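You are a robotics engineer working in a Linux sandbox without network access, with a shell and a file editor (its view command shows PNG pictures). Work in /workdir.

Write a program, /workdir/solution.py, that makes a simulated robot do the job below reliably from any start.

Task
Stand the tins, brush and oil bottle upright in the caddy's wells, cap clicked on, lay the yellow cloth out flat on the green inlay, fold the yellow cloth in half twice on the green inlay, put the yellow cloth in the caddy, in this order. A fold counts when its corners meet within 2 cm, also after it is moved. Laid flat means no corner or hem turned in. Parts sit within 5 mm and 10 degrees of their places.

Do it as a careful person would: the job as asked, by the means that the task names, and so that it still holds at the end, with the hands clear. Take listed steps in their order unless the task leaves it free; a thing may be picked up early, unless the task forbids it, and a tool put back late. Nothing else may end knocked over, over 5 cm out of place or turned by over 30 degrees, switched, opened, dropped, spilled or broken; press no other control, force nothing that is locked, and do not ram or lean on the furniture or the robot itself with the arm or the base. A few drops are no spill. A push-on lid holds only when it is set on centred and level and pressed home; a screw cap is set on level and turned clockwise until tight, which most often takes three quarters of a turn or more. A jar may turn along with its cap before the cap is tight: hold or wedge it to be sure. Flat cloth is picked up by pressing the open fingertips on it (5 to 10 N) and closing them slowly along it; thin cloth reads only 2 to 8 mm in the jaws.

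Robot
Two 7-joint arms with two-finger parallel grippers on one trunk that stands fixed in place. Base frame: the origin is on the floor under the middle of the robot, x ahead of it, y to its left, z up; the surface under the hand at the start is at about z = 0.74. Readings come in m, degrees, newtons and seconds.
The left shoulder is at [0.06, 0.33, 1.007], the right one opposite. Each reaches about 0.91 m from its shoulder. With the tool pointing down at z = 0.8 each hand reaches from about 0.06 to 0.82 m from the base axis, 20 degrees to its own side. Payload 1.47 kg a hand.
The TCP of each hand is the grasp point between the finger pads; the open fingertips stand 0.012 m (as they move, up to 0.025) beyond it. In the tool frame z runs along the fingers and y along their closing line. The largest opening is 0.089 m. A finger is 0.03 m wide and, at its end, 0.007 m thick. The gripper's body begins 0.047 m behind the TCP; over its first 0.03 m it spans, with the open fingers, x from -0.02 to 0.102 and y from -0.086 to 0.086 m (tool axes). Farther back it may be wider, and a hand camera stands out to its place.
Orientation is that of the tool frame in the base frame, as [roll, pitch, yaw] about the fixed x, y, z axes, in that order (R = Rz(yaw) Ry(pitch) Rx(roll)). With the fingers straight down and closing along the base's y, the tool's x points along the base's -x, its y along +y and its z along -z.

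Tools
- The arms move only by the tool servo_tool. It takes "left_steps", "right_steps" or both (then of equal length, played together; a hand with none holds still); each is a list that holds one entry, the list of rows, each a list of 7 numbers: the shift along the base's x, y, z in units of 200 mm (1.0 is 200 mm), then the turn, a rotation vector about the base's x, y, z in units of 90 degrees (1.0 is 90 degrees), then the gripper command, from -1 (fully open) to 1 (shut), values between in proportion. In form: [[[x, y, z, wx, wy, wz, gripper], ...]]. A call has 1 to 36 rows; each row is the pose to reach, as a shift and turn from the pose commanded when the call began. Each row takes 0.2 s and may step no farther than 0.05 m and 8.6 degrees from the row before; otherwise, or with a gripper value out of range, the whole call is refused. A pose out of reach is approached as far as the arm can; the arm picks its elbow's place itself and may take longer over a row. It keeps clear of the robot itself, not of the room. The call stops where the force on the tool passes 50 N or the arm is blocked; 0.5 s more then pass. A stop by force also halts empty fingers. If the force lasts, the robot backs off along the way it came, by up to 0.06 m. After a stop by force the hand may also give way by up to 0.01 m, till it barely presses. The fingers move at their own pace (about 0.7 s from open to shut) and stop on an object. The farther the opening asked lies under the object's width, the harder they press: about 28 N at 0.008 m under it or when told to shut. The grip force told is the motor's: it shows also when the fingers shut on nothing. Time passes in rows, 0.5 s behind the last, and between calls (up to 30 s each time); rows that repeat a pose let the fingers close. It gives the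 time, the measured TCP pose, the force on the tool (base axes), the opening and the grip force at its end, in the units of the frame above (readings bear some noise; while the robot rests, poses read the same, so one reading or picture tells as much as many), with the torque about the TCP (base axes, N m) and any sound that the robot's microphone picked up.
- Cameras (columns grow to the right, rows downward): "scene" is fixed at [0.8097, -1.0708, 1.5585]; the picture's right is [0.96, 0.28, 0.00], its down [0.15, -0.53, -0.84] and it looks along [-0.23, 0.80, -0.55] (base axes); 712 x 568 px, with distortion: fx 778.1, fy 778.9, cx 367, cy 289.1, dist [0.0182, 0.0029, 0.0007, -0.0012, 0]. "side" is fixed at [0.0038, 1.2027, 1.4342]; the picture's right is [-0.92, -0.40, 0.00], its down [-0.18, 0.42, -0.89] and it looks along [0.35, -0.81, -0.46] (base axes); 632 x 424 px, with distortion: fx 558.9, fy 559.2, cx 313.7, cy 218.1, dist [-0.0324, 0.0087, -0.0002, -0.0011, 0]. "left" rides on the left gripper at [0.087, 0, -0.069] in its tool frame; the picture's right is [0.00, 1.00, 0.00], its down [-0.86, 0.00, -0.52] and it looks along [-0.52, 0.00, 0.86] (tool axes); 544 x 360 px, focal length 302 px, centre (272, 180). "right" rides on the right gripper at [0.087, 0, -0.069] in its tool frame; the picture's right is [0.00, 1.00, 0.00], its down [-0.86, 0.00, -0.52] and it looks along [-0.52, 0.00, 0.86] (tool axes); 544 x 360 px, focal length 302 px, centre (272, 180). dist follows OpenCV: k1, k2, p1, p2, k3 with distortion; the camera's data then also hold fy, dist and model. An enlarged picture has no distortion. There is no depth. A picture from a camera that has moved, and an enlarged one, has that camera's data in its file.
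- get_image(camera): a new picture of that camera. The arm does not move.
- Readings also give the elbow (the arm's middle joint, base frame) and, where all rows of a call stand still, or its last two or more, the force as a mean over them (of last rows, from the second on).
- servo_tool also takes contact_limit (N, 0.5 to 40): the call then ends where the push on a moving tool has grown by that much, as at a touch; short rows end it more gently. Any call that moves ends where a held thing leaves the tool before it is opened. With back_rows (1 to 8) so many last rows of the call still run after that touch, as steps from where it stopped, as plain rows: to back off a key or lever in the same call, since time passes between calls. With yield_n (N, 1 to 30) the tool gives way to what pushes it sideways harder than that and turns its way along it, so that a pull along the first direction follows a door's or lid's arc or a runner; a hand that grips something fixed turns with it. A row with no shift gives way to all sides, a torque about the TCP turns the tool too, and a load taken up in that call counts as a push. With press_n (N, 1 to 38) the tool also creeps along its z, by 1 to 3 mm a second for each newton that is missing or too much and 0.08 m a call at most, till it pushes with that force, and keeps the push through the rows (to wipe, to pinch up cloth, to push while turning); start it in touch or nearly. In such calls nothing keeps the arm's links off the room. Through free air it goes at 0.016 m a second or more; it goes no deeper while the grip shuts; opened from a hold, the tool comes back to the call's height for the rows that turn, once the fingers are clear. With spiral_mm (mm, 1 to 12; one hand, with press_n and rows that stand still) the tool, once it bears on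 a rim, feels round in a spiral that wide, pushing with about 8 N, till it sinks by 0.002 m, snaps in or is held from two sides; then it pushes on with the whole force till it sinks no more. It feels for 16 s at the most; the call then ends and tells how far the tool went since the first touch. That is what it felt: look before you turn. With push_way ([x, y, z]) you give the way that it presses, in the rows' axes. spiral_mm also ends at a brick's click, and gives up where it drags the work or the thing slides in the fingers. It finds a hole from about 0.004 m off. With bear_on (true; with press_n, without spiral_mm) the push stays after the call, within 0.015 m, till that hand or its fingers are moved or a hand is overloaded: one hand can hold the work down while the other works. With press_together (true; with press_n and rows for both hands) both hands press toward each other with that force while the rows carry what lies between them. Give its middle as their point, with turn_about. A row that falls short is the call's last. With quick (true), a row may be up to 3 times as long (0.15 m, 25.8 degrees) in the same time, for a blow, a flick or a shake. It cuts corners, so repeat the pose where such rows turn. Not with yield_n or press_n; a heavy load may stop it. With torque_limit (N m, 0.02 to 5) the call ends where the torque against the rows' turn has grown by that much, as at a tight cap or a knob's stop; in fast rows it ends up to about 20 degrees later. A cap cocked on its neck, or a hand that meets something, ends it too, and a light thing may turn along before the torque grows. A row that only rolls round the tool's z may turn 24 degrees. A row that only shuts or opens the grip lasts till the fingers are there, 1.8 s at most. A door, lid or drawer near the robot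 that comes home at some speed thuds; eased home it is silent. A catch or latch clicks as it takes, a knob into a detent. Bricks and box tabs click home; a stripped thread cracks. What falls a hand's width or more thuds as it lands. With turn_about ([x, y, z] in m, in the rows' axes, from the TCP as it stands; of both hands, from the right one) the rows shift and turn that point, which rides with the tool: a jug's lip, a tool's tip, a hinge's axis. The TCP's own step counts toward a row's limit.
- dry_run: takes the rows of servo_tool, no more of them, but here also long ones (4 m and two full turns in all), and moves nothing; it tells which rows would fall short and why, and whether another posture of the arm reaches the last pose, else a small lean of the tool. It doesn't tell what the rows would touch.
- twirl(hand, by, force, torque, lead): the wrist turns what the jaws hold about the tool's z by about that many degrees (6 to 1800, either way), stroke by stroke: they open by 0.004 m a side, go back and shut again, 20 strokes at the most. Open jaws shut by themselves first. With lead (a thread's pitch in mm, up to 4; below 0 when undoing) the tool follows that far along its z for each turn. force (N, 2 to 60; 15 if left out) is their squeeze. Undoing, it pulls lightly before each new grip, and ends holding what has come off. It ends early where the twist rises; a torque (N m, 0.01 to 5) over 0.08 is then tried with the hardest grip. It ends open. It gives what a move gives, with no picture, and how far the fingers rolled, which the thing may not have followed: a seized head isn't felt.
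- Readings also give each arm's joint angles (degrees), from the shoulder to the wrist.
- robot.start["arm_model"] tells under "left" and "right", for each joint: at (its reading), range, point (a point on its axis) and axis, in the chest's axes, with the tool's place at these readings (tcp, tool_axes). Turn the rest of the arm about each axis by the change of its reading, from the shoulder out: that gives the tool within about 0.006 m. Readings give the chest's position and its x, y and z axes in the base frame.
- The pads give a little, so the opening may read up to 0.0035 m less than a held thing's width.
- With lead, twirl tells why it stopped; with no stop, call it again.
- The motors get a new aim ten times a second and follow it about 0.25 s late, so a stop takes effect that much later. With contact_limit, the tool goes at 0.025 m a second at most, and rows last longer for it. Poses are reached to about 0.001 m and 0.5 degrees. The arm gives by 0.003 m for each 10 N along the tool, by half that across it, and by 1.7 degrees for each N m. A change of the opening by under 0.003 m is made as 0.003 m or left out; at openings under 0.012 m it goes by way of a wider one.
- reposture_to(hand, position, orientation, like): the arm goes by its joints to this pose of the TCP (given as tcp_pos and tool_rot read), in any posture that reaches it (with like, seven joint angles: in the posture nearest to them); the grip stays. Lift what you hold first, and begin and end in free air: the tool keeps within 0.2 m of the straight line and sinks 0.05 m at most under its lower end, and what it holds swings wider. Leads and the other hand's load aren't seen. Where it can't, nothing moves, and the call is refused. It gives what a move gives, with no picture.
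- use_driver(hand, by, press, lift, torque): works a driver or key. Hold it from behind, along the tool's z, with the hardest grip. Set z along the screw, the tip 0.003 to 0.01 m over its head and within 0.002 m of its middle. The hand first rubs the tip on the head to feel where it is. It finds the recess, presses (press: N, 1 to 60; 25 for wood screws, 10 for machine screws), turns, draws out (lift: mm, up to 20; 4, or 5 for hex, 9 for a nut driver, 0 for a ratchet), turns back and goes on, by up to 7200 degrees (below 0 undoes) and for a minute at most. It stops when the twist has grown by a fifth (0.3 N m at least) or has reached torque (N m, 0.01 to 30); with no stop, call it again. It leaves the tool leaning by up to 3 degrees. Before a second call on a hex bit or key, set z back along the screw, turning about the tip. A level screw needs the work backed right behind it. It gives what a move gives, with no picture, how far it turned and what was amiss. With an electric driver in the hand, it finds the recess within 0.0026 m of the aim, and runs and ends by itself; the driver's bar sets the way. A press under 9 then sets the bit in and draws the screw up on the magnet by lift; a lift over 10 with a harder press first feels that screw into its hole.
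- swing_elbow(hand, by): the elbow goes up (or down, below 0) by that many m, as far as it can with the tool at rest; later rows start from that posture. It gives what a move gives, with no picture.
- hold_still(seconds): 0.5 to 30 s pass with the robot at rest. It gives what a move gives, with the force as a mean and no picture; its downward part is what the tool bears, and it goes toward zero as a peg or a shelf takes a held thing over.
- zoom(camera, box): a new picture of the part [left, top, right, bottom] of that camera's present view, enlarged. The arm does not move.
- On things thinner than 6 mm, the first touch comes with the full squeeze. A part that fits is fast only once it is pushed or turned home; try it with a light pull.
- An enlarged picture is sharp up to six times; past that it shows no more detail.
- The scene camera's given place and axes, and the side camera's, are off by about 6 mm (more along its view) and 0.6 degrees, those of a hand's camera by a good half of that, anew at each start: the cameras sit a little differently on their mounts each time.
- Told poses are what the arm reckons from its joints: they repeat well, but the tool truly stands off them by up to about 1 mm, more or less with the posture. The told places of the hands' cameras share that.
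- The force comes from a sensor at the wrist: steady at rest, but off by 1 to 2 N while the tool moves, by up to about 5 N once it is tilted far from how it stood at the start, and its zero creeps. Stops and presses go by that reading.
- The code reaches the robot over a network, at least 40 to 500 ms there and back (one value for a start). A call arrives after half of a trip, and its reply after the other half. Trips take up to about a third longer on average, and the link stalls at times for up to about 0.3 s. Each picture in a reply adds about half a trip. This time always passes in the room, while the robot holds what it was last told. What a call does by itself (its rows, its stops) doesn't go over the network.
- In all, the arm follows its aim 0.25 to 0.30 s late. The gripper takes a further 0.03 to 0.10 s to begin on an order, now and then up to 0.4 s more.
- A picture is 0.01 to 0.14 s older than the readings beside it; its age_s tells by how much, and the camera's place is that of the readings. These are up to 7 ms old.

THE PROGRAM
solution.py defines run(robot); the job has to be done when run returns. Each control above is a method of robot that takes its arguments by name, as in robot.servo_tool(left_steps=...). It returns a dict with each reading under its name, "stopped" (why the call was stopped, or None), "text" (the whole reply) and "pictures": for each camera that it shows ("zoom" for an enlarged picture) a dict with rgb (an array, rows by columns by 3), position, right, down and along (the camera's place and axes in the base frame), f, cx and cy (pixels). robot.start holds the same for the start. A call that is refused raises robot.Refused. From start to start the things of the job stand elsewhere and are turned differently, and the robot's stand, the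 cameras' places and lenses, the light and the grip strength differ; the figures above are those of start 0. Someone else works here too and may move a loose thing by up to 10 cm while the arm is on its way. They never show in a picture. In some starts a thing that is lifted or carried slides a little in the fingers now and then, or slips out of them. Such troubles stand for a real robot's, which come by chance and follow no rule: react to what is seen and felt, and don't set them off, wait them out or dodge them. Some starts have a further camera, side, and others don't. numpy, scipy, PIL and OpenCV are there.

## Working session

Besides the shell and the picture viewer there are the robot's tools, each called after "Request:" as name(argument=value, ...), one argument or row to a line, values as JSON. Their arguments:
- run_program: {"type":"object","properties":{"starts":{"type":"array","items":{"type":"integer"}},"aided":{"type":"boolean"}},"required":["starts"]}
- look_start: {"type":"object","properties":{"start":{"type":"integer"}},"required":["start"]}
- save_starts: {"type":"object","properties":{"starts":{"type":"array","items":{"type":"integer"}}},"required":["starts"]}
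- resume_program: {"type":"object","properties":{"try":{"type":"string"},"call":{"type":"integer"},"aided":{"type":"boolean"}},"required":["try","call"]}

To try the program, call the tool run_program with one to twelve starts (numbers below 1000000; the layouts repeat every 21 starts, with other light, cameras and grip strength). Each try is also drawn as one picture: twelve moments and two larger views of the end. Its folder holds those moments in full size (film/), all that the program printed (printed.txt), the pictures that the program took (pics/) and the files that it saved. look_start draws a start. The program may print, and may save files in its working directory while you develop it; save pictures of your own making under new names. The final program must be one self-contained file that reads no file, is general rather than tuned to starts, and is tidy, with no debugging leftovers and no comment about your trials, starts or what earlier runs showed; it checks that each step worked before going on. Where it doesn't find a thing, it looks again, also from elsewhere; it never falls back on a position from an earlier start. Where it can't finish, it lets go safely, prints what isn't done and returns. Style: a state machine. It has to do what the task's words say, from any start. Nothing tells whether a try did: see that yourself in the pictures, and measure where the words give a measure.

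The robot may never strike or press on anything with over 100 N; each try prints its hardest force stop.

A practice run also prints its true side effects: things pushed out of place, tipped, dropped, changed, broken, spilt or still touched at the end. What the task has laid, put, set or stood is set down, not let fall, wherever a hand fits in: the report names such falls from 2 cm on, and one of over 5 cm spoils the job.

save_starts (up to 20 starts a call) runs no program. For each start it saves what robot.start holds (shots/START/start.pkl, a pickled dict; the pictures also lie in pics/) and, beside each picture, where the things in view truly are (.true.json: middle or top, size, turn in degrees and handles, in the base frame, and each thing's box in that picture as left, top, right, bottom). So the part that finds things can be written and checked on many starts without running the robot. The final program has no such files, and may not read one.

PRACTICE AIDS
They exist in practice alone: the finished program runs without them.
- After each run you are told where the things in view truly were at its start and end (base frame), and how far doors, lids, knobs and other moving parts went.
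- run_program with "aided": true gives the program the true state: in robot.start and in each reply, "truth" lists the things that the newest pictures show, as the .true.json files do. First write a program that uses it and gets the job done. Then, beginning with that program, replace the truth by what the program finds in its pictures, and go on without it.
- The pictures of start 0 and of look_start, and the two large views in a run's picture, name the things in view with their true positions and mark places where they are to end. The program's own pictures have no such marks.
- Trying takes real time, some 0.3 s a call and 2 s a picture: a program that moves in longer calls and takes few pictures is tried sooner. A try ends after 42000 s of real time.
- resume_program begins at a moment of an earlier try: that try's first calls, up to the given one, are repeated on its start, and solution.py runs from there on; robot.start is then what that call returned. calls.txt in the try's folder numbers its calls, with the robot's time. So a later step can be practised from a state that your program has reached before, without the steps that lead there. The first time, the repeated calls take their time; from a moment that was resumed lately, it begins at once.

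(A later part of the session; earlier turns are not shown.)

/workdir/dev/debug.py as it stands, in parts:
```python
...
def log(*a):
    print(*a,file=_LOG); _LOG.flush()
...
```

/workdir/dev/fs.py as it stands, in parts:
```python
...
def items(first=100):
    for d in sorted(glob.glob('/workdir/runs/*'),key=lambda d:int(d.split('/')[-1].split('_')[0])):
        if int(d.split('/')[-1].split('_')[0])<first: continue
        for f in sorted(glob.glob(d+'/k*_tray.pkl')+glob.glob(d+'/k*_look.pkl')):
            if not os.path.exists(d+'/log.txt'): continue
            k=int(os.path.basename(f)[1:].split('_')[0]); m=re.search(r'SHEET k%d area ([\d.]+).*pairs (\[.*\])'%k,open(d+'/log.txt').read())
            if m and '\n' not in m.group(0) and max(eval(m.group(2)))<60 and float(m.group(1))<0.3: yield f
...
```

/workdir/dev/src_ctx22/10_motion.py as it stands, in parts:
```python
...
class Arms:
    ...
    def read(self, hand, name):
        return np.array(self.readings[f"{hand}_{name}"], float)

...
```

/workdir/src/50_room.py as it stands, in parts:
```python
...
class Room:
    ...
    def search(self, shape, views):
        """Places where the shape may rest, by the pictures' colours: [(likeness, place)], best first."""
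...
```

Request:
resume_program(
  try="runs/124_start114",
  call=53,
  aided=true,
)

```text
start 114: the program ran to its end; ended at 417 s after 208 calls; force stops 0; side effects: none; picture: runs/125_start114/film.png
truly, at the start (base frame, m): polish tin middle [0.358, -0.186, 0.762], turned -168.0 degrees; wax tin middle [0.33, -0.364, 0.762], turned 112.0 degrees; oil bottle middle [0.333, -0.301, 0.782], turned 73.0 degrees; dusting brush middle [0.463, -0.07, 0.748], turned 13.0 degrees; black bottle cap middle [0.326, -0.44, 0.749], turned 136.0 degrees; yellow cloth middle [0.486, 0.04, 0.757], its own corners [[0.405, 0.061, 0.741], [0.372, 0.008, 0.762], [0.581, -0.028, 0.741], [0.606, 0.154, 0.742]], 31% lying open; green inlay top [0.588, 0.227, 0.74], turned -90.0 degrees; caddy top [0.548, -0.238, 0.745], turned -90.0 degrees; caddy middle [0.548, -0.271, 0.753], turned -90.0 degrees; blue t-shirt middle [0.495, 0.382, 0.762], its own corners (two of the hem, then the upper outer ends) [[0.444, 0.359, 0.743], [0.499, 0.388, 0.742], [0.527, 0.32, 0.741], [0.451, 0.497, 0.741]], the middle of its top edge [0.54, 0.417, 0.742], 22% lying open
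truly, at the end (base frame, m): polish tin middle [0.46, -0.367, 0.767], turned -168.0 degrees; wax tin middle [0.529, -0.366, 0.767], turned 125.0 degrees; oil bottle middle [0.592, -0.367, 0.787], turned 73.0 degrees; dusting brush middle [0.647, -0.367, 0.789], turned 75.0 degrees; black bottle cap middle [0.592, -0.367, 0.822], turned 76.0 degrees; yellow cloth middle [0.486, 0.04, 0.757], its own corners [[0.405, 0.061, 0.741], [0.372, 0.008, 0.762], [0.581, -0.028, 0.741], [0.606, 0.154, 0.742]], 31% lying open; green inlay top [0.588, 0.227, 0.74], turned -90.0 degrees; caddy top [0.548, -0.237, 0.745], turned -90.0 degrees; blue t-shirt middle [0.495, 0.382, 0.762], its own corners (two of the hem, then the upper outer ends) [[0.444, 0.359, 0.743], [0.499, 0.388, 0.742], [0.527, 0.32, 0.741], [0.451, 0.497, 0.741]], the middle of its top edge [0.54, 0.417, 0.742], 22% lying open; caddy middle [0.548, -0.27, 0.753], turned -90.0 degrees
Setback: the fingers met something at the wax tin
Not done: the cloth is not folded and in the caddy.
```

Request:
run_program(
  starts=[115,116,117,118,119,120,121,122,123,124,125,126],
  aided=true,
)

```text
start 115: the program ran to its end; ended at 344 s after 197 calls; force stops 0; side effects: none; picture: runs/126_start115/film.png
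truly, at the start (base frame, m): polish tin middle [0.365, -0.255, 0.762], turned -76.0 degrees; wax tin middle [0.352, -0.366, 0.762], turned -102.0 degrees; oil bottle middle [0.304, -0.251, 0.782], turned 91.0 degrees; dusting brush middle [0.396, -0.068, 0.748], turned 34.0 degrees; black bottle cap middle [0.313, -0.44, 0.749], turned 115.0 degrees; yellow cloth middle [0.548, 0.031, 0.762], its own corners [[0.48, 0.063, 0.741], [0.43, 0.006, 0.751], [0.61, -0.048, 0.741], [0.533, 0.08, 0.772]], 19% lying open; green inlay top [0.588, 0.177, 0.74], turned -90.0 degrees; caddy top [0.548, -0.288, 0.745], turned -90.0 degrees; blue t-shirt middle [0.495, 0.332, 0.762], its own corners (two of the hem, then the upper outer ends) [[0.444, 0.309, 0.743], [0.499, 0.338, 0.742], [0.527, 0.27, 0.741], [0.451, 0.447, 0.741]], the middle of its top edge [0.54, 0.367, 0.742], 22% lying open; caddy middle [0.548, -0.32, 0.753], turned -90.0 degrees
truly, at the end (base frame, m): polish tin middle [0.461, -0.414, 0.767], turned -65.0 degrees; wax tin middle [0.528, -0.415, 0.767], turned -105.0 degrees; oil bottle middle [0.592, -0.417, 0.787], turned 91.0 degrees; dusting brush middle [0.646, -0.42, 0.789], turned 76.0 degrees; black bottle cap middle [0.592, -0.417, 0.822], turned -120.0 degrees; yellow cloth middle [0.548, 0.031, 0.762], its own corners [[0.48, 0.063, 0.741], [0.43, 0.006, 0.751], [0.61, -0.048, 0.741], [0.533, 0.08, 0.772]], 19% lying open; green inlay top [0.588, 0.177, 0.74], turned -90.0 degrees; caddy top [0.553, -0.287, 0.745], turned -92.0 degrees; blue t-shirt middle [0.495, 0.332, 0.762], its own corners (two of the hem, then the upper outer ends) [[0.444, 0.309, 0.743], [0.499, 0.338, 0.742], [0.527, 0.27, 0.741], [0.451, 0.447, 0.741]], the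 middle of its top edge [0.54, 0.367, 0.742], 22% lying open; caddy middle [0.552, -0.319, 0.753], turned -92.0 degrees; folded blue t-shirt middle [0.478, 0.648, 0.771], turned -89.0 degrees; folded blue t-shirt middle [0.488, 0.652, 0.75], turned -91.0 degrees
Setback: the right hand did not arrive (stopped in row 9 (right hand): the held thing left the tool; the commanded pose is now the measured one)
Not done: the cloth is not folded and in the caddy.

start 116: the program ran to its end; ended at 625 s after 364 calls; force stops 0; side effects: none; picture: runs/126_start116/film.png
truly, at the start (base frame, m): polish tin middle [0.525, -0.227, 0.762], turned -102.0 degrees; wax tin middle [0.493, -0.313, 0.762], turned 132.0 degrees; oil bottle middle [0.501, -0.39, 0.782], turned -81.0 degrees; dusting brush middle [0.632, -0.112, 0.748], turned -24.0 degrees; black bottle cap middle [0.548, -0.379, 0.749], turned -19.0 degrees; yellow cloth middle [0.71, 0.009, 0.758], its own corners [[0.659, 0.048, 0.741], [0.607, 0.021, 0.768], [0.769, -0.114, 0.742], [0.78, 0.117, 0.744]], 26% lying open; green inlay top [0.738, 0.177, 0.74], turned -90.0 degrees; caddy top [0.698, -0.288, 0.745], turned -90.0 degrees; caddy middle [0.698, -0.321, 0.753], turned -90.0 degrees
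truly, at the end (base frame, m): polish tin middle [0.61, -0.416, 0.767], turned -106.0 degrees; wax tin middle [0.68, -0.417, 0.767], turned 131.0 degrees; oil bottle middle [0.742, -0.418, 0.787], turned -81.0 degrees; dusting brush middle [0.797, -0.418, 0.789], turned -59.0 degrees; black bottle cap middle [0.742, -0.418, 0.822], turned 92.0 degrees; yellow cloth middle [0.71, 0.009, 0.758], its own corners [[0.659, 0.048, 0.741], [0.607, 0.021, 0.768], [0.769, -0.114, 0.742], [0.78, 0.117, 0.744]], 26% lying open; green inlay top [0.738, 0.177, 0.74], turned -90.0 degrees; caddy top [0.699, -0.288, 0.745], turned -90.0 degrees; blue t-shirt middle [0.645, 0.332, 0.762], its own corners (two of the hem, then the upper outer ends) [[0.594, 0.309, 0.743], [0.649, 0.338, 0.742], [0.677, 0.27, 0.741], [0.601, 0.447, 0.741]], the middle of its top edge [0.69, 0.367, 0.742], 22% lying open
Setback: the views of the caddy do not agree
Setback: the views of the caddy do not agree
Setback: the views of the caddy do not agree
Setback: the views of the caddy do not agree
Setback: the views of the caddy do not agree
Setback: the views of the caddy do not agree
Setback: the views of the caddy do not agree
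Setback: the views of the caddy do not agree
Setback: the views of the caddy do not agree
Setback: the views of the caddy do not agree
Setback: the views of the caddy do not agree
Setback: the views of the caddy do not agree
Not done: the cloth is not folded and in the caddy.

start 117: the program ran to its end; ended at 293 s after 168 calls; force stops 0; side effects: none; picture: runs/126_start117/film.png
truly, at the start (base frame, m): polish tin middle [0.385, -0.22, 0.762], turned 150.0 degrees; wax tin middle [0.411, -0.302, 0.762], turned 77.0 degrees; oil bottle middle [0.401, -0.422, 0.782], turned -117.0 degrees; dusting brush middle [0.476, -0.115, 0.748], turned -3.0 degrees; black bottle cap middle [0.35, -0.312, 0.749], turned 123.0 degrees; yellow cloth middle [0.622, -0.017, 0.757], its own corners [[0.582, 0.045, 0.741], [0.517, 0.008, 0.762], [0.657, -0.16, 0.742], [0.693, 0.071, 0.755]], 26% lying open; green inlay top [0.638, 0.177, 0.74], turned -90.0 degrees; caddy top [0.598, -0.288, 0.745], turned -90.0 degrees; blue t-shirt middle [0.545, 0.332, 0.762], its own corners (two of the hem, then the upper outer ends) [[0.494, 0.309, 0.743], [0.549, 0.338, 0.742], [0.577, 0.27, 0.741], [0.501, 0.447, 0.741]], the middle of its top edge [0.59, 0.367, 0.742], 22% lying open; caddy middle [0.598, -0.321, 0.753], turned -90.0 degrees
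truly, at the end (base frame, m): polish tin middle [0.51, -0.418, 0.767], turned 150.0 degrees; wax tin middle [0.579, -0.418, 0.767], turned 77.0 degrees; oil bottle middle [0.642, -0.418, 0.787], turned -117.0 degrees; dusting brush middle [0.697, -0.417, 0.789], turned -75.0 degrees; black bottle cap middle [0.642, -0.418, 0.822], turned 111.0 degrees; yellow cloth middle [0.622, -0.017, 0.757], its own corners [[0.582, 0.045, 0.741], [0.517, 0.008, 0.762], [0.657, -0.16, 0.742], [0.693, 0.071, 0.755]], 26% lying open; green inlay top [0.638, 0.177, 0.74], turned -90.0 degrees; caddy top [0.598, -0.288, 0.745], turned -90.0 degrees; blue t-shirt middle [0.545, 0.332, 0.762], its own corners (two of the hem, then the upper outer ends) [[0.494, 0.309, 0.743], [0.549, 0.338, 0.742], [0.577, 0.27, 0.741], [0.501, 0.447, 0.741]], the middle of its top edge [0.59, 0.367, 0.742], 22% lying open; caddy middle [0.598, -0.321, 0.753], turned -90.0 degrees; folded blue t-shirt middle [0.528, 0.647, 0.771], turned -89.0 degrees
Not done: the cloth is not folded and in the caddy.

start 118: the program ran to its end; ended at 271 s after 168 calls; force stops 0; side effects: none; picture: runs/126_start118/film.png
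truly, at the start (base frame, m): polish tin middle [0.467, -0.174, 0.762], turned -13.0 degrees; wax tin middle [0.411, -0.292, 0.762], turned 1.0 degrees; oil bottle middle [0.47, -0.281, 0.782], turned 25.0 degrees; dusting brush middle [0.51, 0.043, 0.748], turned 21.0 degrees; black bottle cap middle [0.425, -0.379, 0.749], turned 152.0 degrees; yellow cloth middle [0.634, 0.086, 0.762], its own corners [[0.572, 0.148, 0.741], [0.516, 0.092, 0.748], [0.701, 0.002, 0.741], [0.637, 0.131, 0.774]], 18% lying open; green inlay top [0.688, 0.277, 0.74], turned -90.0 degrees; caddy top [0.648, -0.188, 0.745], turned -90.0 degrees; caddy middle [0.648, -0.22, 0.753], turned -90.0 degrees
truly, at the end (base frame, m): polish tin middle [0.561, -0.317, 0.767], turned -13.0 degrees; wax tin middle [0.629, -0.319, 0.767], turned 2.0 degrees; oil bottle middle [0.691, -0.318, 0.787], turned 25.0 degrees; dusting brush middle [0.746, -0.318, 0.789], turned 60.0 degrees; black bottle cap middle [0.691, -0.318, 0.822], turned -119.0 degrees; yellow cloth middle [0.634, 0.086, 0.762], its own corners [[0.572, 0.148, 0.741], [0.516, 0.092, 0.748], [0.701, 0.002, 0.741], [0.637, 0.131, 0.774]], 18% lying open; green inlay top [0.688, 0.277, 0.74], turned -90.0 degrees; caddy top [0.648, -0.188, 0.745], turned -90.0 degrees; blue t-shirt middle [0.595, 0.432, 0.762], its own corners (two of the hem, then the upper outer ends) [[0.544, 0.409, 0.743], [0.599, 0.438, 0.742], [0.627, 0.37, 0.741], [0.551, 0.547, 0.741]], the middle of its top edge [0.64, 0.467, 0.742], 22% lying open
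Not done: the cloth is not folded and in the caddy.

start 119: the program ran to its end; ended at 315 s after 168 calls; force stops 0; side effects: none; picture: runs/126_start119/film.png
truly, at the start (base frame, m): polish tin middle [0.397, -0.172, 0.762], turned -141.0 degrees; wax tin middle [0.399, -0.354, 0.762], turned -179.0 degrees; oil bottle middle [0.41, -0.414, 0.782], turned -35.0 degrees; dusting brush middle [0.403, 0.003, 0.748], turned -14.0 degrees; black bottle cap middle [0.346, -0.107, 0.749], turned -164.0 degrees; yellow cloth middle [0.527, 0.049, 0.76], its own corners [[0.459, 0.07, 0.741], [0.447, -0.049, 0.748], [0.57, -0.025, 0.741], [0.535, 0.196, 0.751]], 22% lying open; green inlay top [0.638, 0.227, 0.74], turned -90.0 degrees; caddy top [0.598, -0.238, 0.745], turned -90.0 degrees; caddy middle [0.598, -0.27, 0.753], turned -90.0 degrees; blue t-shirt middle [0.545, 0.382, 0.762], its own corners (two of the hem, then the upper outer ends) [[0.494, 0.359, 0.743], [0.549, 0.388, 0.742], [0.577, 0.32, 0.741], [0.501, 0.497, 0.741]], the middle of its top edge [0.59, 0.417, 0.742], 22% lying open
truly, at the end (base frame, m): polish tin middle [0.509, -0.368, 0.767], turned -142.0 degrees; wax tin middle [0.579, -0.368, 0.767], turned -179.0 degrees; oil bottle middle [0.642, -0.368, 0.787], turned -34.0 degrees; dusting brush middle [0.697, -0.367, 0.789], turned -75.0 degrees; black bottle cap middle [0.642, -0.368, 0.822], turned -96.0 degrees; yellow cloth middle [0.527, 0.049, 0.76], its own corners [[0.459, 0.07, 0.741], [0.447, -0.049, 0.749], [0.57, -0.025, 0.741], [0.535, 0.196, 0.751]], 22% lying open; green inlay top [0.638, 0.227, 0.74], turned -90.0 degrees; caddy top [0.598, -0.238, 0.745], turned -90.0 degrees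; blue t-shirt middle [0.545, 0.382, 0.762], its own corners (two of the hem, then the upper outer ends) [[0.494, 0.359, 0.743], [0.549, 0.388, 0.742], [0.577, 0.32, 0.741], [0.501, 0.497, 0.741]], the middle of its top edge [0.59, 0.417, 0.742], 22% lying open; caddy middle [0.598, -0.27, 0.753], turned -90.0 degrees
Not done: the cloth is not folded and in the caddy.

start 120: the program ran to its end; ended at 298 s after 173 calls; force stops 0; side effects: none; picture: runs/126_start120/film.png
truly, at the start (base frame, m): polish tin middle [0.492, -0.148, 0.762], turned 144.0 degrees; wax tin middle [0.476, -0.256, 0.762], turned 124.0 degrees; oil bottle middle [0.539, -0.287, 0.782], turned -90.0 degrees; dusting brush middle [0.614, -0.024, 0.748], turned -13.0 degrees; black bottle cap middle [0.487, -0.362, 0.749], turned -146.0 degrees; yellow cloth middle [0.659, 0.06, 0.761], its own corners [[0.604, 0.106, 0.741], [0.542, 0.06, 0.757], [0.719, -0.008, 0.741], [0.669, 0.098, 0.773]], 19% lying open; green inlay top [0.738, 0.277, 0.74], turned -90.0 degrees; caddy top [0.698, -0.188, 0.745], turned -90.0 degrees; caddy middle [0.698, -0.22, 0.753], turned -90.0 degrees; blue t-shirt middle [0.645, 0.432, 0.762], its own corners (two of the hem, then the upper outer ends) [[0.594, 0.409, 0.743], [0.649, 0.438, 0.742], [0.677, 0.37, 0.741], [0.601, 0.547, 0.741]], the middle of its top edge [0.69, 0.467, 0.742], 22% lying open
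truly, at the end (base frame, m): polish tin middle [0.61, -0.318, 0.767], turned 144.0 degrees; wax tin middle [0.678, -0.318, 0.767], turned 123.0 degrees; oil bottle middle [0.741, -0.317, 0.787], turned -90.0 degrees; dusting brush middle [0.796, -0.318, 0.789], turned 60.0 degrees; black bottle cap middle [0.741, -0.317, 0.822], turned -130.0 degrees; yellow cloth middle [0.659, 0.06, 0.761], its own corners [[0.604, 0.106, 0.741], [0.542, 0.06, 0.757], [0.719, -0.008, 0.741], [0.669, 0.098, 0.773]], 19% lying open; green inlay top [0.738, 0.277, 0.74], turned -90.0 degrees; caddy top [0.698, -0.188, 0.745], turned -90.0 degrees; blue t-shirt middle [0.645, 0.432, 0.762], its own corners (two of the hem, then the upper outer ends) [[0.594, 0.409, 0.743], [0.649, 0.438, 0.742], [0.677, 0.37, 0.741], [0.601, 0.547, 0.741]], the middle of its top edge [0.69, 0.467, 0.742], 22% lying open
Not done: the cloth is not folded and in the caddy.

start 121: the program ran to its end; ended at 275 s after 169 calls; force stops 0; side effects: none; picture: runs/126_start121/film.png
truly, at the start (base frame, m): polish tin middle [0.455, -0.178, 0.762], turned 98.0 degrees; wax tin middle [0.471, -0.38, 0.762], turned -143.0 degrees; oil bottle middle [0.408, -0.391, 0.782], turned -76.0 degrees; dusting brush middle [0.482, -0.035, 0.748], turned 11.0 degrees; black bottle cap middle [0.459, -0.27, 0.749], turned -179.0 degrees; yellow cloth middle [0.668, -0.013, 0.76], its own corners [[0.607, 0.038, 0.741], [0.554, -0.003, 0.759], [0.79, -0.078, 0.744], [0.691, 0.086, 0.741]], 23% lying open; green inlay top [0.688, 0.227, 0.74], turned -90.0 degrees; caddy top [0.648, -0.238, 0.745], turned -90.0 degrees; blue t-shirt middle [0.595, 0.382, 0.762], its own corners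 (two of the hem, then the upper outer ends) [[0.544, 0.359, 0.743], [0.599, 0.388, 0.742], [0.627, 0.32, 0.741], [0.551, 0.497, 0.741]], the middle of its top edge [0.64, 0.417, 0.742], 22% lying open; caddy middle [0.648, -0.27, 0.753], turned -90.0 degrees
truly, at the end (base frame, m): polish tin middle [0.56, -0.366, 0.767], turned 98.0 degrees; wax tin middle [0.627, -0.367, 0.767], turned -143.0 degrees; oil bottle middle [0.692, -0.367, 0.787], turned -76.0 degrees; dusting brush middle [0.746, -0.368, 0.789], turned 75.0 degrees; black bottle cap middle [0.692, -0.367, 0.822], turned -118.0 degrees; yellow cloth middle [0.668, -0.013, 0.76], its own corners [[0.607, 0.038, 0.741], [0.554, -0.003, 0.759], [0.79, -0.078, 0.744], [0.691, 0.086, 0.741]], 23% lying open; green inlay top [0.688, 0.227, 0.74], turned -90.0 degrees; caddy top [0.648, -0.237, 0.745], turned -90.0 degrees; blue t-shirt middle [0.595, 0.382, 0.762], its own corners (two of the hem, then the upper outer ends) [[0.544, 0.359, 0.743], [0.599, 0.388, 0.742], [0.627, 0.32, 0.741], [0.551, 0.497, 0.741]], the middle of its top edge [0.64, 0.417, 0.742], 22% lying open; caddy middle [0.648, -0.27, 0.753], turned -90.0 degrees
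Setback: the brush has slipped out
Not done: the cloth is not folded and in the caddy.

start 122: the program ran to its end; ended at 287 s after 182 calls; force stops 0; side effects: none; picture: runs/126_start122/film.png
truly, at the start (base frame, m): polish tin middle [0.314, -0.196, 0.762], turned -76.0 degrees; wax tin middle [0.348, -0.378, 0.762], turned 149.0 degrees; oil bottle middle [0.384, -0.199, 0.782], turned -31.0 degrees; dusting brush middle [0.4, -0.062, 0.748], turned 27.0 degrees; black bottle cap middle [0.346, -0.3, 0.749], turned -89.0 degrees; yellow cloth middle [0.591, 0.007, 0.76], its own corners [[0.52, 0.066, 0.741], [0.479, -0.008, 0.75], [0.676, -0.08, 0.741], [0.565, 0.068, 0.779]], 19% lying open; green inlay top [0.588, 0.227, 0.74], turned -90.0 degrees; caddy top [0.548, -0.238, 0.745], turned -90.0 degrees; blue t-shirt middle [0.495, 0.382, 0.762], its own corners (two of the hem, then the upper outer ends) [[0.444, 0.359, 0.743], [0.499, 0.388, 0.742], [0.527, 0.32, 0.741], [0.451, 0.497, 0.741]], the middle of its top edge [0.54, 0.417, 0.742], 22% lying open; caddy middle [0.548, -0.27, 0.753], turned -90.0 degrees
truly, at the end (base frame, m): polish tin middle [0.459, -0.368, 0.767], turned -76.0 degrees; wax tin middle [0.528, -0.368, 0.767], turned 148.0 degrees; oil bottle middle [0.591, -0.368, 0.787], turned -31.0 degrees; dusting brush middle [0.646, -0.368, 0.789], turned -75.0 degrees; black bottle cap middle [0.591, -0.368, 0.822], turned -103.0 degrees; yellow cloth middle [0.591, 0.007, 0.76], its own corners [[0.52, 0.066, 0.741], [0.479, -0.008, 0.75], [0.676, -0.08, 0.741], [0.565, 0.068, 0.779]], 19% lying open; green inlay top [0.588, 0.227, 0.74], turned -90.0 degrees; caddy top [0.548, -0.238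, 0.745], turned -90.0 degrees; blue t-shirt middle [0.495, 0.382, 0.762], its own corners (two of the hem, then the upper outer ends) [[0.444, 0.359, 0.743], [0.499, 0.388, 0.742], [0.527, 0.32, 0.741], [0.451, 0.497, 0.741]], the middle of its top edge [0.54, 0.417, 0.742], 22% lying open; caddy middle [0.548, -0.27, 0.753], turned -90.0 degrees
Setback: the jaws missed the brush
Not done: the cloth is not folded and in the caddy.

start 123: the program ran to its end; ended at 321 s after 183 calls; force stops 0; side effects: none; picture: runs/126_start123/film.png
truly, at the start (base frame, m): polish tin middle [0.44, -0.228, 0.762], turned -87.0 degrees; wax tin middle [0.463, -0.407, 0.762], turned -96.0 degrees; oil bottle middle [0.428, -0.479, 0.782], turned 169.0 degrees; dusting brush middle [0.481, -0.057, 0.748], turned -28.0 degrees; black bottle cap middle [0.484, -0.295, 0.749], turned -21.0 degrees; yellow cloth middle [0.683, -0.006, 0.76], its own corners [[0.64, 0.046, 0.741], [0.573, 0.026, 0.759], [0.718, -0.126, 0.741], [0.782, 0.07, 0.742]], 24% lying open; green inlay top [0.688, 0.177, 0.74], turned -90.0 degrees; caddy top [0.648, -0.288, 0.745], turned -90.0 degrees; caddy middle [0.648, -0.32, 0.753], turned -90.0 degrees
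truly, at the end (base frame, m): polish tin middle [0.559, -0.418, 0.767], turned -89.0 degrees; wax tin middle [0.629, -0.417, 0.767], turned -92.0 degrees; oil bottle middle [0.692, -0.417, 0.787], turned 177.0 degrees; dusting brush middle [0.747, -0.417, 0.789], turned -75.0 degrees; black bottle cap middle [0.692, -0.417, 0.822], turned 64.0 degrees; yellow cloth middle [0.683, -0.006, 0.76], its own corners [[0.64, 0.046, 0.741], [0.573, 0.026, 0.759], [0.718, -0.126, 0.741], [0.782, 0.07, 0.742]], 24% lying open; green inlay top [0.688, 0.177, 0.74], turned -90.0 degrees; caddy top [0.648, -0.288, 0.745], turned -90.0 degrees; blue t-shirt middle [0.595, 0.332, 0.762], its own corners (two of the hem, then the upper outer ends) [[0.544, 0.309, 0.743], [0.599, 0.338, 0.742], [0.627, 0.27, 0.741], [0.551, 0.447, 0.741]], the middle of its top edge [0.64, 0.367, 0.742], 22% lying open; caddy middle [0.648, -0.32, 0.753], turned -90.0 degrees
Setback: the right hand did not arrive (stopped in row 16 (right hand): the held thing left the tool; the commanded pose is now the measured one)
Not done: the cloth is not folded and in the caddy.

start 124: the program ran to its end; ended at 273 s after 166 calls; force stops 0; side effects: none; picture: runs/126_start124/film.png
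truly, at the start (base frame, m): polish tin middle [0.464, -0.136, 0.762], turned 93.0 degrees; wax tin middle [0.46, -0.286, 0.762], turned -29.0 degrees; oil bottle middle [0.473, -0.216, 0.782], turned 96.0 degrees; dusting brush middle [0.461, -0.002, 0.748], turned -1.0 degrees; black bottle cap middle [0.403, -0.15, 0.749], turned -163.0 degrees; yellow cloth middle [0.662, 0.104, 0.763], its own corners [[0.605, 0.138, 0.741], [0.547, 0.096, 0.749], [0.746, 0.033, 0.743], [0.708, 0.202, 0.744]], 19% lying open; green inlay top [0.688, 0.327, 0.74], turned -90.0 degrees; caddy top [0.648, -0.138, 0.745], turned -90.0 degrees; caddy middle [0.648, -0.17, 0.753], turned -90.0 degrees
truly, at the end (base frame, m): polish tin middle [0.559, -0.267, 0.767], turned 92.0 degrees; wax tin middle [0.629, -0.268, 0.767], turned -29.0 degrees; oil bottle middle [0.692, -0.268, 0.787], turned 96.0 degrees; dusting brush middle [0.746, -0.268, 0.789], turned -60.0 degrees; black bottle cap middle [0.692, -0.268, 0.822], turned -129.0 degrees; yellow cloth middle [0.662, 0.104, 0.763], its own corners [[0.605, 0.138, 0.741], [0.547, 0.096, 0.749], [0.746, 0.033, 0.743], [0.708, 0.202, 0.744]], 19% lying open; green inlay top [0.688, 0.327, 0.74], turned -90.0 degrees; caddy top [0.648, -0.138, 0.745], turned -90.0 degrees; blue t-shirt middle [0.594, 0.482, 0.762], its own corners (two of the hem, then the upper outer ends) [[0.544, 0.459, 0.743], [0.599, 0.488, 0.742], [0.627, 0.42, 0.741], [0.551, 0.597, 0.741]], the middle of its top edge [0.64, 0.517, 0.742], 22% lying open
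Not done: the cloth is not folded and in the caddy.

start 125: the program ran to its end; ended at 302 s after 163 calls; force stops 0; side effects: none; picture: runs/126_start125/film.png
truly, at the start (base frame, m): polish tin middle [0.336, -0.2, 0.762], turned 108.0 degrees; wax tin middle [0.317, -0.286, 0.762], turned -179.0 degrees; oil bottle middle [0.387, -0.314, 0.782], turned -77.0 degrees; dusting brush middle [0.469, -0.08, 0.748], turned -9.0 degrees; black bottle cap middle [0.307, -0.386, 0.749], turned 92.0 degrees; yellow cloth middle [0.635, 0.002, 0.758], its own corners [[0.563, 0.061, 0.741], [0.508, 0.003, 0.755], [0.723, -0.069, 0.744], [0.689, 0.071, 0.752]], 27% lying open; green inlay top [0.588, 0.227, 0.74], turned -90.0 degrees; caddy top [0.548, -0.238, 0.745], turned -90.0 degrees; caddy middle [0.548, -0.27, 0.753], turned -90.0 degrees; blue t-shirt middle [0.495, 0.382, 0.762], its own corners (two of the hem, then the upper outer ends) [[0.444, 0.359, 0.743], [0.499, 0.388, 0.742], [0.527, 0.32, 0.741], [0.451, 0.497, 0.741]], the middle of its top edge [0.54, 0.417, 0.742], 22% lying open
truly, at the end (base frame, m): polish tin middle [0.459, -0.368, 0.767], turned 108.0 degrees; wax tin middle [0.529, -0.369, 0.767], turned 178.0 degrees; oil bottle middle [0.592, -0.368, 0.787], turned -78.0 degrees; dusting brush middle [0.646, -0.368, 0.789], turned -90.0 degrees; black bottle cap middle [0.592, -0.368, 0.822], turned 63.0 degrees; yellow cloth middle [0.635, 0.002, 0.758], its own corners [[0.563, 0.061, 0.741], [0.508, 0.003, 0.755], [0.723, -0.069, 0.744], [0.689, 0.071, 0.752]], 27% lying open; green inlay top [0.588, 0.227, 0.74], turned -90.0 degrees; caddy top [0.548, -0.238, 0.745], turned -90.0 degrees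; blue t-shirt middle [0.495, 0.382, 0.762], its own corners (two of the hem, then the upper outer ends) [[0.444, 0.359, 0.743], [0.499, 0.388, 0.742], [0.527, 0.32, 0.741], [0.451, 0.497, 0.741]], the middle of its top edge [0.54, 0.417, 0.742], 22% lying open; caddy middle [0.548, -0.27, 0.753], turned -90.0 degrees
Not done: the cloth is not folded and in the caddy.

start 126: the program ran to its end; ended at 278 s after 171 calls; force stops 0; side effects: none; picture: runs/126_start126/film.png
truly, at the start (base frame, m): polish tin middle [0.441, -0.191, 0.762], turned -89.0 degrees; wax tin middle [0.433, -0.266, 0.762], turned 114.0 degrees; oil bottle middle [0.434, -0.341, 0.782], turned -84.0 degrees; dusting brush middle [0.481, -0.003, 0.748], turned 17.0 degrees; black bottle cap middle [0.492, -0.379, 0.749], turned 100.0 degrees; yellow cloth middle [0.631, 0.088, 0.763], its own corners [[0.568, 0.133, 0.741], [0.521, 0.071, 0.753], [0.729, 0.063, 0.744], [0.645, 0.188, 0.741]], 21% lying open; green inlay top [0.688, 0.227, 0.74], turned -90.0 degrees; caddy top [0.648, -0.238, 0.745], turned -90.0 degrees; caddy middle [0.648, -0.27, 0.753], turned -90.0 degrees; blue t-shirt middle [0.595, 0.382, 0.762], its own corners (two of the hem, then the upper outer ends) [[0.544, 0.359, 0.743], [0.599, 0.388, 0.742], [0.627, 0.32, 0.741], [0.551, 0.497, 0.741]], the middle of its top edge [0.64, 0.417, 0.742], 22% lying open
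truly, at the end (base frame, m): polish tin middle [0.559, -0.368, 0.767], turned -89.0 degrees; wax tin middle [0.628, -0.367, 0.767], turned 113.0 degrees; oil bottle middle [0.692, -0.368, 0.787], turned -85.0 degrees; dusting brush middle [0.746, -0.368, 0.789], turned 59.0 degrees; black bottle cap middle [0.692, -0.368, 0.822], turned 115.0 degrees; yellow cloth middle [0.631, 0.088, 0.763], its own corners [[0.568, 0.133, 0.741], [0.521, 0.071, 0.753], [0.729, 0.063, 0.744], [0.645, 0.188, 0.741]], 21% lying open; green inlay top [0.688, 0.227, 0.74], turned -90.0 degrees; caddy top [0.648, -0.238, 0.745], turned -90.0 degrees; blue t-shirt middle [0.595, 0.382, 0.762], its own corners (two of the hem, then the upper outer ends) [[0.544, 0.359, 0.743], [0.599, 0.388, 0.742], [0.627, 0.32, 0.741], [0.551, 0.497, 0.741]], the middle of its top edge [0.64, 0.417, 0.742], 22% lying open; caddy middle [0.648, -0.27, 0.753], turned -90.0 degrees
Not done: the cloth is not folded and in the caddy.
```

```bash
cd /workdir && grep -E "caddy|=====" runs/126_start116/log.txt | cut -c1-200 | head -24; sed -n 40,123p src/55_scout.py; sed -n 20,80p src/30_edges.py
```

```text
===== get_ready None 0
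   caddy [ 0.69821314 -0.31888001  0.76294209] -0.5588190438375309 0.4829592684954281 [-0.00077624 -0.00135627 -0.00139454 -0.00137802  0.004104    0.00303046]
TROUBLE the views of the caddy do not agree
===== get_ready None 20
   caddy [ 0.69848953 -0.31944877  0.76421642] -0.6306641129721882 0.6591478696741855 [-0.00032483  0.00041013 -0.0011547   0.00309396  0.00231248  0.00332542]
===== next_part None 39
===== search_part polish tin 39
   caddy check [-3.7  4.8 -0. ] 0.15 0.69
   caddy [ 0.69876393 -0.31950817  0.76419939] -0.6136487533370198 0.4068702290076336 []
TROUBLE the views of the caddy do not agree
===== search_part polish tin 52
   caddy check [-2.1  3.5 -0. ] 0.03 0.76
   caddy [ 0.69767318 -0.31887366  0.76415945] -0.44804132268240765 0.36128048780487804 []
TROUBLE the views of the caddy do not agree
===== search_part polish tin 66
   caddy check [-3.1  4.2 -0. ] 0.05 0.73
   caddy [ 0.69900424 -0.31997215  0.76418276] -0.7889408828979727 0.4193302891933029 []
TROUBLE the views of the caddy do not agree
===== search_part polish tin 79
   caddy check [-4.1  4.7 -0. ] 0.16 0.6
   caddy [ 0.69642341 -0.31868197  0.76402934] -0.3718947449063526 0.3932926829268293 []
TROUBLE the views of the caddy do not agree
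===== search_part polish tin 92
   caddy check [-3.   3.6 -0. ] 0.06 0.78
        self.travel({h: self.PARKED[h] for h in hands})

    def view_of(self, hand, target, distance, slants=(0, -15, -30), faces=range(-135, 136, 15)):
        """Goes to the handiest pose that looks at the target and takes a picture; None if there is none."""
        now, options = self.arms.pose(hand), []
        for (rank, slant), face in itertools.product(enumerate(slants), faces):
            q = viewing(target, distance, wrap(face), slant)
            q[2] += max(0, self.room.table + 0.105 - lowest(q))
            options.append((strain(hand, q) + rank + abs(q[3] - now[3]) / 400 + abs(q[3]) / 300, q))
        for _, q in sorted((o for o in options if o[0] < np.inf), key=lambda o: o[0])[:3]:
            try:
                self.travel({hand: q})
            except Trouble:
                continue
            return self.eyes.look(hand)
        return None

    def lookout(self, k):
        xy, face = self.LOOKOUTS[k]
        return self.view_of("right", at(xy, self.room.table), 0.48, (0,), (face, face / 2))

    def find_caddy(self):
        """Looks until the caddy shows by its colour, or else by its edges near where it was last measured;
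        returns it with the picture."""
        room, views = self.room, []
        for view in filter(None, map(self.lookout, range(len(self.LOOKOUTS)))):
            caddy = Caddy.find(view, room.table, room.stowed)
            if caddy:
                return caddy, view
            views.append(view)
        for view in views if room.caddy else ():
            caddy, share, _ = room.caddy.fit([view], 0.012, room.stowed)
            if share > 0.45:
                return caddy, view
        raise Trouble("the caddy was not found")

    def measure_caddy(self):
        """Measures the caddy's place from several sides; the first time, also the table's height
        and the right camera's mounting error."""
        room = self.room
        caddy, first = self.find_caddy()
        views = [self.view_of("right", caddy.point(0, -0.07), 0.27, slants, faces)
                 for slants, faces in (((31, 15), (130, 110)), ((0,), (0,)), ((31, 15), (-130, -110)))]
        views = [first] + [view for view in views if view]
        known = "right" in self.eyes.correction
        spread = None if known else (0.014, 0.014, 0.008, 0.05) + self.MOUNTING
        caddy, share, correction = caddy.fit(views, 0.014, room.stowed, spread)
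        log('   caddy', caddy.top, caddy.yaw, share, correction)  #DBG
        if share < 0.5 or len(views) < 3:
            raise Trouble("the views of the caddy do not agree")
        room.set_caddy(caddy)
        if not known:
            room.table = caddy.top[2] - caddy.HEIGHT
            self.adjust("right", correction, views)

    def calibrate_left(self):
        """Learns the left camera's mounting error from views of the caddy."""
        caddy = self.room.caddy
        faces = outward("left", caddy.top) + np.array([0, -15, 15])
        views = [self.view_of("left", caddy.point(0, 0.03), distance, (-20, -30, -40, -50), faces)
                 for distance in (0.45, 0.3)]
        views = [view for view in views if view]
        if views:
            _, share, correction = caddy.fit(views, 0.014, self.room.stowed, (0.0002,) * 4 + self.MOUNTING)
            log('   left', len(views), share, correction)  #DBG
            if share > 0.3:
                return self.adjust("left", correction, views)
        raise Trouble("the left camera does not find the caddy where the right one did")

    def adjust(self, hand, correction, views):
        """Keeps a camera's mounting error, and the colour that it gives the table beside the caddy."""
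        caddy = self.room.caddy
        beside = np.array([caddy.point(x, y, -caddy.HEIGHT) for x in (-0.21, -0.18, -0.155, 0.155, 0.18, 0.21)
                           for y in np.linspace(-0.12, 0.12, 13)])
        samples = [view.sample(view.rgb, beside[view.sees(beside)]) + 1.0 for view in views]
        hues = np.vstack(samples) / np.vstack(samples).mean(1, keepdims=True)
        self.eyes.grey[hand] = np.median(hues, axis=0) * np.median(samples[0].mean(1))
        self.eyes.correction[hand] = correction

    def caddy_stands(self, view, least=0.45, slack=0.003):
        """Whether the picture shows the caddy where it was measured."""
        caddy, share, _ = self.room.caddy.fit([view], 0.004, self.room.stowed)
        log('   caddy check', np.round((caddy.top - self.room.caddy.top) * 1000, 1), round(caddy.yaw - self.room.caddy.yaw, 2), round(share, 2))  #DBG
        return share > least and norm(caddy.top - self.room.caddy.top) < slack
    metre = view.focal[0] / np.median(np.linalg.norm(points - view.position, axis=1))
    seen = view.sees(points)
    if slide:
        steps = np.arange(0, slide * metre + 1, max(slide * metre / 16, 1.0))
        steps = np.concatenate([-steps[:0:-1], steps])
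        shifts = np.stack(np.meshgrid(steps, steps), -1).reshape(-1, 2)
        slopes = edge_slopes(view, u[:, None] + shifts, normals * max(steps[1] - steps[0], 1))
        u = u + shifts[np.argmax(np.sqrt(slopes[seen]).sum(0))]
    span = max(reach * metre, 1.5)
    offsets = np.arange(-np.ceil(span + 1), np.ceil(span + 1) + 0.1, 0.5)
    slopes = edge_slopes(view, u[:, None] + offsets[:, None] * normals[:, None], normals)
    best = np.clip(np.argmax(slopes * np.exp(-0.5 * (offsets / span) ** 2), 1), 1, len(offsets) - 2)
    a, b, c = (slopes[np.arange(len(u)), best + k] for k in (-1, 0, 1))
    found = offsets[best] + 0.5 * np.clip(0.5 * (a - c) / np.minimum(a - 2 * b + c, -1e-6), -1, 1)
    return u + found[:, None] * normals, normals / metre, seen * np.clip((b - 0.02) / 0.08, 0, 1)


def fit_edges(views, edges, carry, spread, slide):
    """Finds the parameters, each of about its spread, that bring a model's edges onto the pictures' edges.
    edges(x, view) gives points and tangents, carry(x, view, points) takes points to where x has them.
    Returns the parameters and the share of the points in view that met an edge."""
    return max((follow_edges(views, edges, carry, np.array(spread, float), first) for first in (slide, slide / 3)),
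               key=lambda fit: fit[1])


def follow_edges(views, edges, carry, spread, slide):
    x = np.zeros(len(spread))
    for slide, reach in ((slide, 0.002), (slide / 3, 0.002), (0, 0.0015), (0, 0.001)):
        matches = []
        for view in views:
            points, tangents = edges(x, view)
            matches.append((view, points, *match_edges(view, carry(x, view, points), tangents, slide, reach)))
        weights = np.concatenate([m[4] for m in matches])

        def errors(y):
            return np.concatenate([((view.project(carry(y, view, points)) - pixels) * normals).sum(1)
                                   for view, points, pixels, normals, _ in matches])

        for scale in (max(slide, reach), reach / 2, reach / 3):
            e = errors(x)
            slope = np.stack([errors(x + d) - e for d in np.eye(len(x)) * 1e-5], 1) / 1e-5
            weighted = slope.T * weights / (1 + (e / scale) ** 2) / 0.003 ** 2
            x = x - np.linalg.solve(weighted @ slope + np.diag(spread ** -2), weighted @ e + x / spread ** 2)
    pixel = np.concatenate([np.linalg.norm(m[3], axis=1) for m in matches])
    met = (np.abs(errors(x)) < np.maximum(0.0005, 0.7 * pixel)) & (weights > 0.3)
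    return x, met.sum() / max(sum(view.sees(carry(x, view, points)).sum() for view, points, *_ in matches), 25)


def turning(vector):
    """The turn by a rotation vector in radians."""
    return Rotation.from_rotvec(vector).as_matrix()


def ring(centre, radius, count):
    a = np.linspace(0, 2 * np.pi, count, endpoint=False)
    out = np.stack([np.cos(a), np.sin(a), 0 * a], 1)
    return np.array(centre) + radius * out, np.cross(UP, out)


def line(a, b, count):
    return np.linspace(a, b, count), np.tile(unit(np.subtract(b, a)), (count, 1))
```

```bash
cd /workdir && python3 - <<'E'
import glob,re,numpy as np
R={}
for d in glob.glob('runs/1[012]*_start*'):
    try: L=open(d+'/log.txt').read()
    except: continue
    m=re.search(r'   caddy \[(.*?)\] (\S+) (\S+) \[',L)
    if m and int(d.split('/')[1].split('_')[0])>=100: R[int(d.split('start')[1])]=(round(float(m.group(3)),2),round(float(m.group(1).split()[2])*1000-766,1),round(float(m.group(2)),2),d[5:8])
    m2=re.search(r'   left (\d) (\S+)',L)
    if m and m2 and int(d.split('start')[1]) in R: R[int(d.split('start')[1])]+=(round(float(m2.group(2)),2),)
print(len(R)); print(sorted((v,k) for k,v in R.items())[:16]); print(np.percentile([v[0] for v in R.values()],[25,50,75]))
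print(sorted(v[4] for v in R.values() if len(v)>4))
E
cat dev/env.py; ls runs/126_start116/pics | grep png | head -24 | tr '\n' ' '; sed -n 1,60p src/20_camera.py | grep -n "def \|correct" 
```

```text
86
[((0.48, -3.1, -0.56, '126'), 116), ((0.55, 0.2, -0.24, '105'), 53), ((0.82, 0.1, -0.05, '125'), 114), ((0.83, 0.3, 0.17, '122', 0.83), 95), ((0.84, 0.4, -0.54, '123', 0.84), 100), ((0.86, -1.8, 0.11, '120', 0.77), 85), ((0.88, -1.0, -0.11, '105', 0.8), 51), ((0.88, 0.0, 0.11, '105', 0.87), 44), ((0.89, -0.4, -0.1, '123', 0.64), 23), ((0.89, 0.6, -0.41, '123', 0.51), 87), ((0.89, 1.4, -0.0, '107'), 58), ((0.9, 0.2, -0.18, '126'), 124), ((0.91, -0.6, 0.2, '108', 0.88), 62), ((0.91, -0.2, -0.22, '124', 0.84), 107), ((0.91, -0.1, 0.04, '126'), 115), ((0.91, 2.2, -0.06, '122'), 99)]
[0.93 0.95 0.97]
[0.48, 0.51, 0.53, 0.54, 0.57, 0.59, 0.64, 0.77, 0.79, 0.8, 0.81, 0.81, 0.81, 0.81, 0.81, 0.81, 0.81, 0.82, 0.82, 0.82, 0.83, 0.83, 0.83, 0.83, 0.83, 0.84, 0.84, 0.84, 0.84, 0.85, 0.85, 0.86, 0.87, 0.87, 0.87, 0.88, 0.88, 0.88, 0.88, 0.9, 0.9, 0.91, 0.91, 0.91, 0.92, 0.92, 0.92, 0.92, 0.92, 0.92, 0.93, 0.93, 0.93, 0.98, 0.98, 0.98]
import sys,glob,pickle,numpy as np,cv2,os
sys.path.insert(0,'/workdir/dev')
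from sheet import sheet
from truth import truth
for _f in sorted(glob.glob('/workdir/src/*.py')):
    exec(compile(open(_f).read(),_f,'exec'),globals())
np.set_printoptions(precision=4,suppress=True,linewidth=170)
def mk(d):
    v=View.__new__(View); v.__dict__.update(d); return v
def startview(i,cam):
    d=pickle.load(open(f'/workdir/shots/{i}/start.pkl','rb'))
    tool=None
    if cam in HANDS:
        R=Rotation.from_euler('xyz',d[cam+'_tool_rot'],degrees=True).as_matrix(); f,l=face_and_lean(R,180)
        tool=pose(d[cam+'_tcp_pos'],f,l,0.089)
    return View(d['pictures'][cam],tool)
def bgr(v): return np.ascontiguousarray(v.rgb[...,::-1])
000_left.png 000_right.png 000_scene.png 000_side.png 007_right.png 010_right.png 014_right.png 018_right.png 022_right.png 026_right.png 032_right.png 035_right.png 039_right.png 043_right.png 047_right.png 051_right.png 055_right.png 057_right.png 060_right.png 064_right.png 068_right.png 073_right.png 075_right.png 078_right.png 10:    def __init__(self, picture, tool=None, correction=None, grey=None):
20:        if correction is not None:
21:            self.correct(correction)
23:    def correct(self, correction):
26:        self.position = position + frame @ correction[:3]
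27:        self.axes = frame @ Rotation.from_rotvec(correction[3:6]).as_matrix()
29:    def project(self, points):
41:    def rays(self, pixels):
47:    def on_level(self, pixels, z):
52:    def shows(self, points, margin=0):
58:    def sees(self, points):
```

```bash
cd /workdir && sed -n 8,80p src/20_camera.py; sed -n 1,20p src/30_edges.py; grep -n MOUNTING src/55_scout.py | head -1; cat runs/126_start116/pics/007_right.json; grep -H "   left [12] " runs/1[012]*/log.txt | awk '$4<0.7{print $1,$3,$4}'
```

```text
    """A picture together with the place of its camera."""

    def __init__(self, picture, tool=None, correction=None, grey=None):
        self.rgb = np.ascontiguousarray(picture["rgb"])
        self.grey = usual_grey(self.rgb) if grey is None else grey
        self.position = np.array(picture["position"], float)
        self.axes = np.array([picture["right"], picture["down"], picture["along"]], float).T
        self.focal = np.array([picture["f"], picture.get("fy", picture["f"])], float)
        self.centre = np.array([picture["cx"], picture["cy"]], float) - 0.5
        self.distortion = np.array(picture.get("dist", np.zeros(5)), float)
        self.tool = tool
        self.told = self.position, self.axes
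        if correction is not None:
            self.correct(correction)

    def correct(self, correction):
        """Applies a shift and a turn, both in the camera's own axes, to its told place."""
        position, frame = self.told
        self.position = position + frame @ correction[:3]
        self.axes = frame @ Rotation.from_rotvec(correction[3:6]).as_matrix()

    def project(self, points):
        local = (np.asarray(points, float) - self.position) @ self.axes
        xy = local[..., :2] / np.maximum(local[..., 2:], 1e-4)
        if self.distortion.any():
            k1, k2, p1, p2, k3 = self.distortion
            x, y = np.clip(xy[..., 0], -1.2, 1.2), np.clip(xy[..., 1], -1.2, 1.2)
            r2 = x * x + y * y
            radial = 1 + r2 * (k1 + r2 * (k2 + r2 * k3))
            xy = np.stack([x * radial + 2 * p1 * x * y + p2 * (r2 + 2 * x * x),
                           y * radial + p1 * (r2 + 2 * y * y) + 2 * p2 * x * y], -1)
        return xy * self.focal + self.centre

    def rays(self, pixels):
        xy = (np.asarray(pixels, float) - self.centre) / self.focal
        if self.distortion.any():
            xy = cv2.undistortPoints(xy.reshape(-1, 1, 2), np.eye(3), self.distortion).reshape(xy.shape)
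        return np.concatenate([xy, np.ones_like(xy[..., :1])], -1) @ self.axes.T

    def on_level(self, pixels, z):
        """Where the pixels' rays meet the height z."""
        rays = self.rays(pixels)
        return self.position + rays * ((z - self.position[2]) / np.minimum(rays[..., 2:], -1e-3))

    def shows(self, points, margin=0):
        u = self.project(points)
        height, width = self.rgb.shape[:2]
        return ((u[..., 0] > margin) & (u[..., 0] < width - 1 - margin)
                & (u[..., 1] > margin) & (u[..., 1] < height - 1 - margin))

    def sees(self, points):
        """Which points are in the picture and not behind the camera's own fingers."""
        return self.shows(points, 3) & (self.sample(self.clear, points) > 0.99)

    def sample(self, image, points):
        """The values of an image of this view's size where the points appear."""
        u = np.clip(self.project(points), -9, 9999).astype(np.float32)
        if u.ndim == 2:
            u = np.vstack([u, [(0, 0)]]).astype(np.float32)[None]
            return cv2.remap(image, u, None, cv2.INTER_LINEAR)[0, :-1]
        return cv2.remap(image, u, None, cv2.INTER_LINEAR)

    def tones(self):
        return cv2.GaussianBlur(self.rgb.astype(np.float32), (0, 0), 0.9) / np.float32(self.rgb.mean() + 10)

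    def colours(self):
        """How far each pixel is of each named colour (0 to 1), with the table's colour taken as grey."""
        r, g, b, light = shares(self.rgb * (100 / self.grey))
        light = light / 100
        plain = ramp(np.abs(r - g), 0.07, 0.04) * ramp(np.abs(r - b - 0.02), 0.1, 0.06)
        glaring = ramp(self.rgb[..., 0].astype(np.float32), 240, 252) * ramp(r - b, 0.03, 0.08)


# ----------------------------------------------------------------------------
# Fitting a model's edges to pictures
# ----------------------------------------------------------------------------

def edge_slopes(view, pixels, normals):
    """How steeply the colour changes along the normals at the pixels (any number of them a row)."""
    ends = [cv2.remap(view.tones, *np.moveaxis((pixels + s * normals[:, None]).astype(np.float32), -1, 0),
                      cv2.INTER_CUBIC, borderMode=cv2.BORDER_REPLICATE) for s in (-1, 1)]
    return np.linalg.norm(ends[1] - ends[0], axis=2)


def match_edges(view, points, tangents, slide, reach):
    """Slides the model over the picture by up to `slide` metres, then seeks each point's edge within `reach`.
    Returns the edges' pixels, their normals (in metres a pixel) and their weights."""
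    u = view.project(points)
    t = view.project(points + 1e-3 * tangents) - u
    normals = np.stack([-t[:, 1], t[:, 0]], 1) / (np.linalg.norm(t, axis=1, keepdims=True) + 1e-9)
    metre = view.focal[0] / np.median(np.linalg.norm(points - view.position, axis=1))
11:    MOUNTING = (0.003, 0.003, 0.006, 0.006, 0.006, 0.006)
{"position": [0.551, -0.2697, 1.2201], "right": [0.705, -0.7092, 0.0001], "down": [-0.7092, -0.705, 0.0069], "along": [-0.0048, -0.005, -1.0], "f": 301.8, "cx": 272.0, "cy": 180.0, "age_s": 0.11}runs/107_start61/log.txt: 2 0.5397196261682243
runs/120_start83/log.txt: 2 0.6450116009280742
runs/120_start89/log.txt: 2 0.5333333333333333
runs/122_start93/log.txt: 2 0.4825174825174825
runs/123_start23/log.txt: 2 0.6350710900473934
runs/123_start60/log.txt: 2 0.5893271461716937
runs/123_start83/log.txt: 2 0.5935334872979214
runs/123_start87/log.txt: 2 0.5115740740740741
runs/124_start113/log.txt: 2 0.5707656612529002
```

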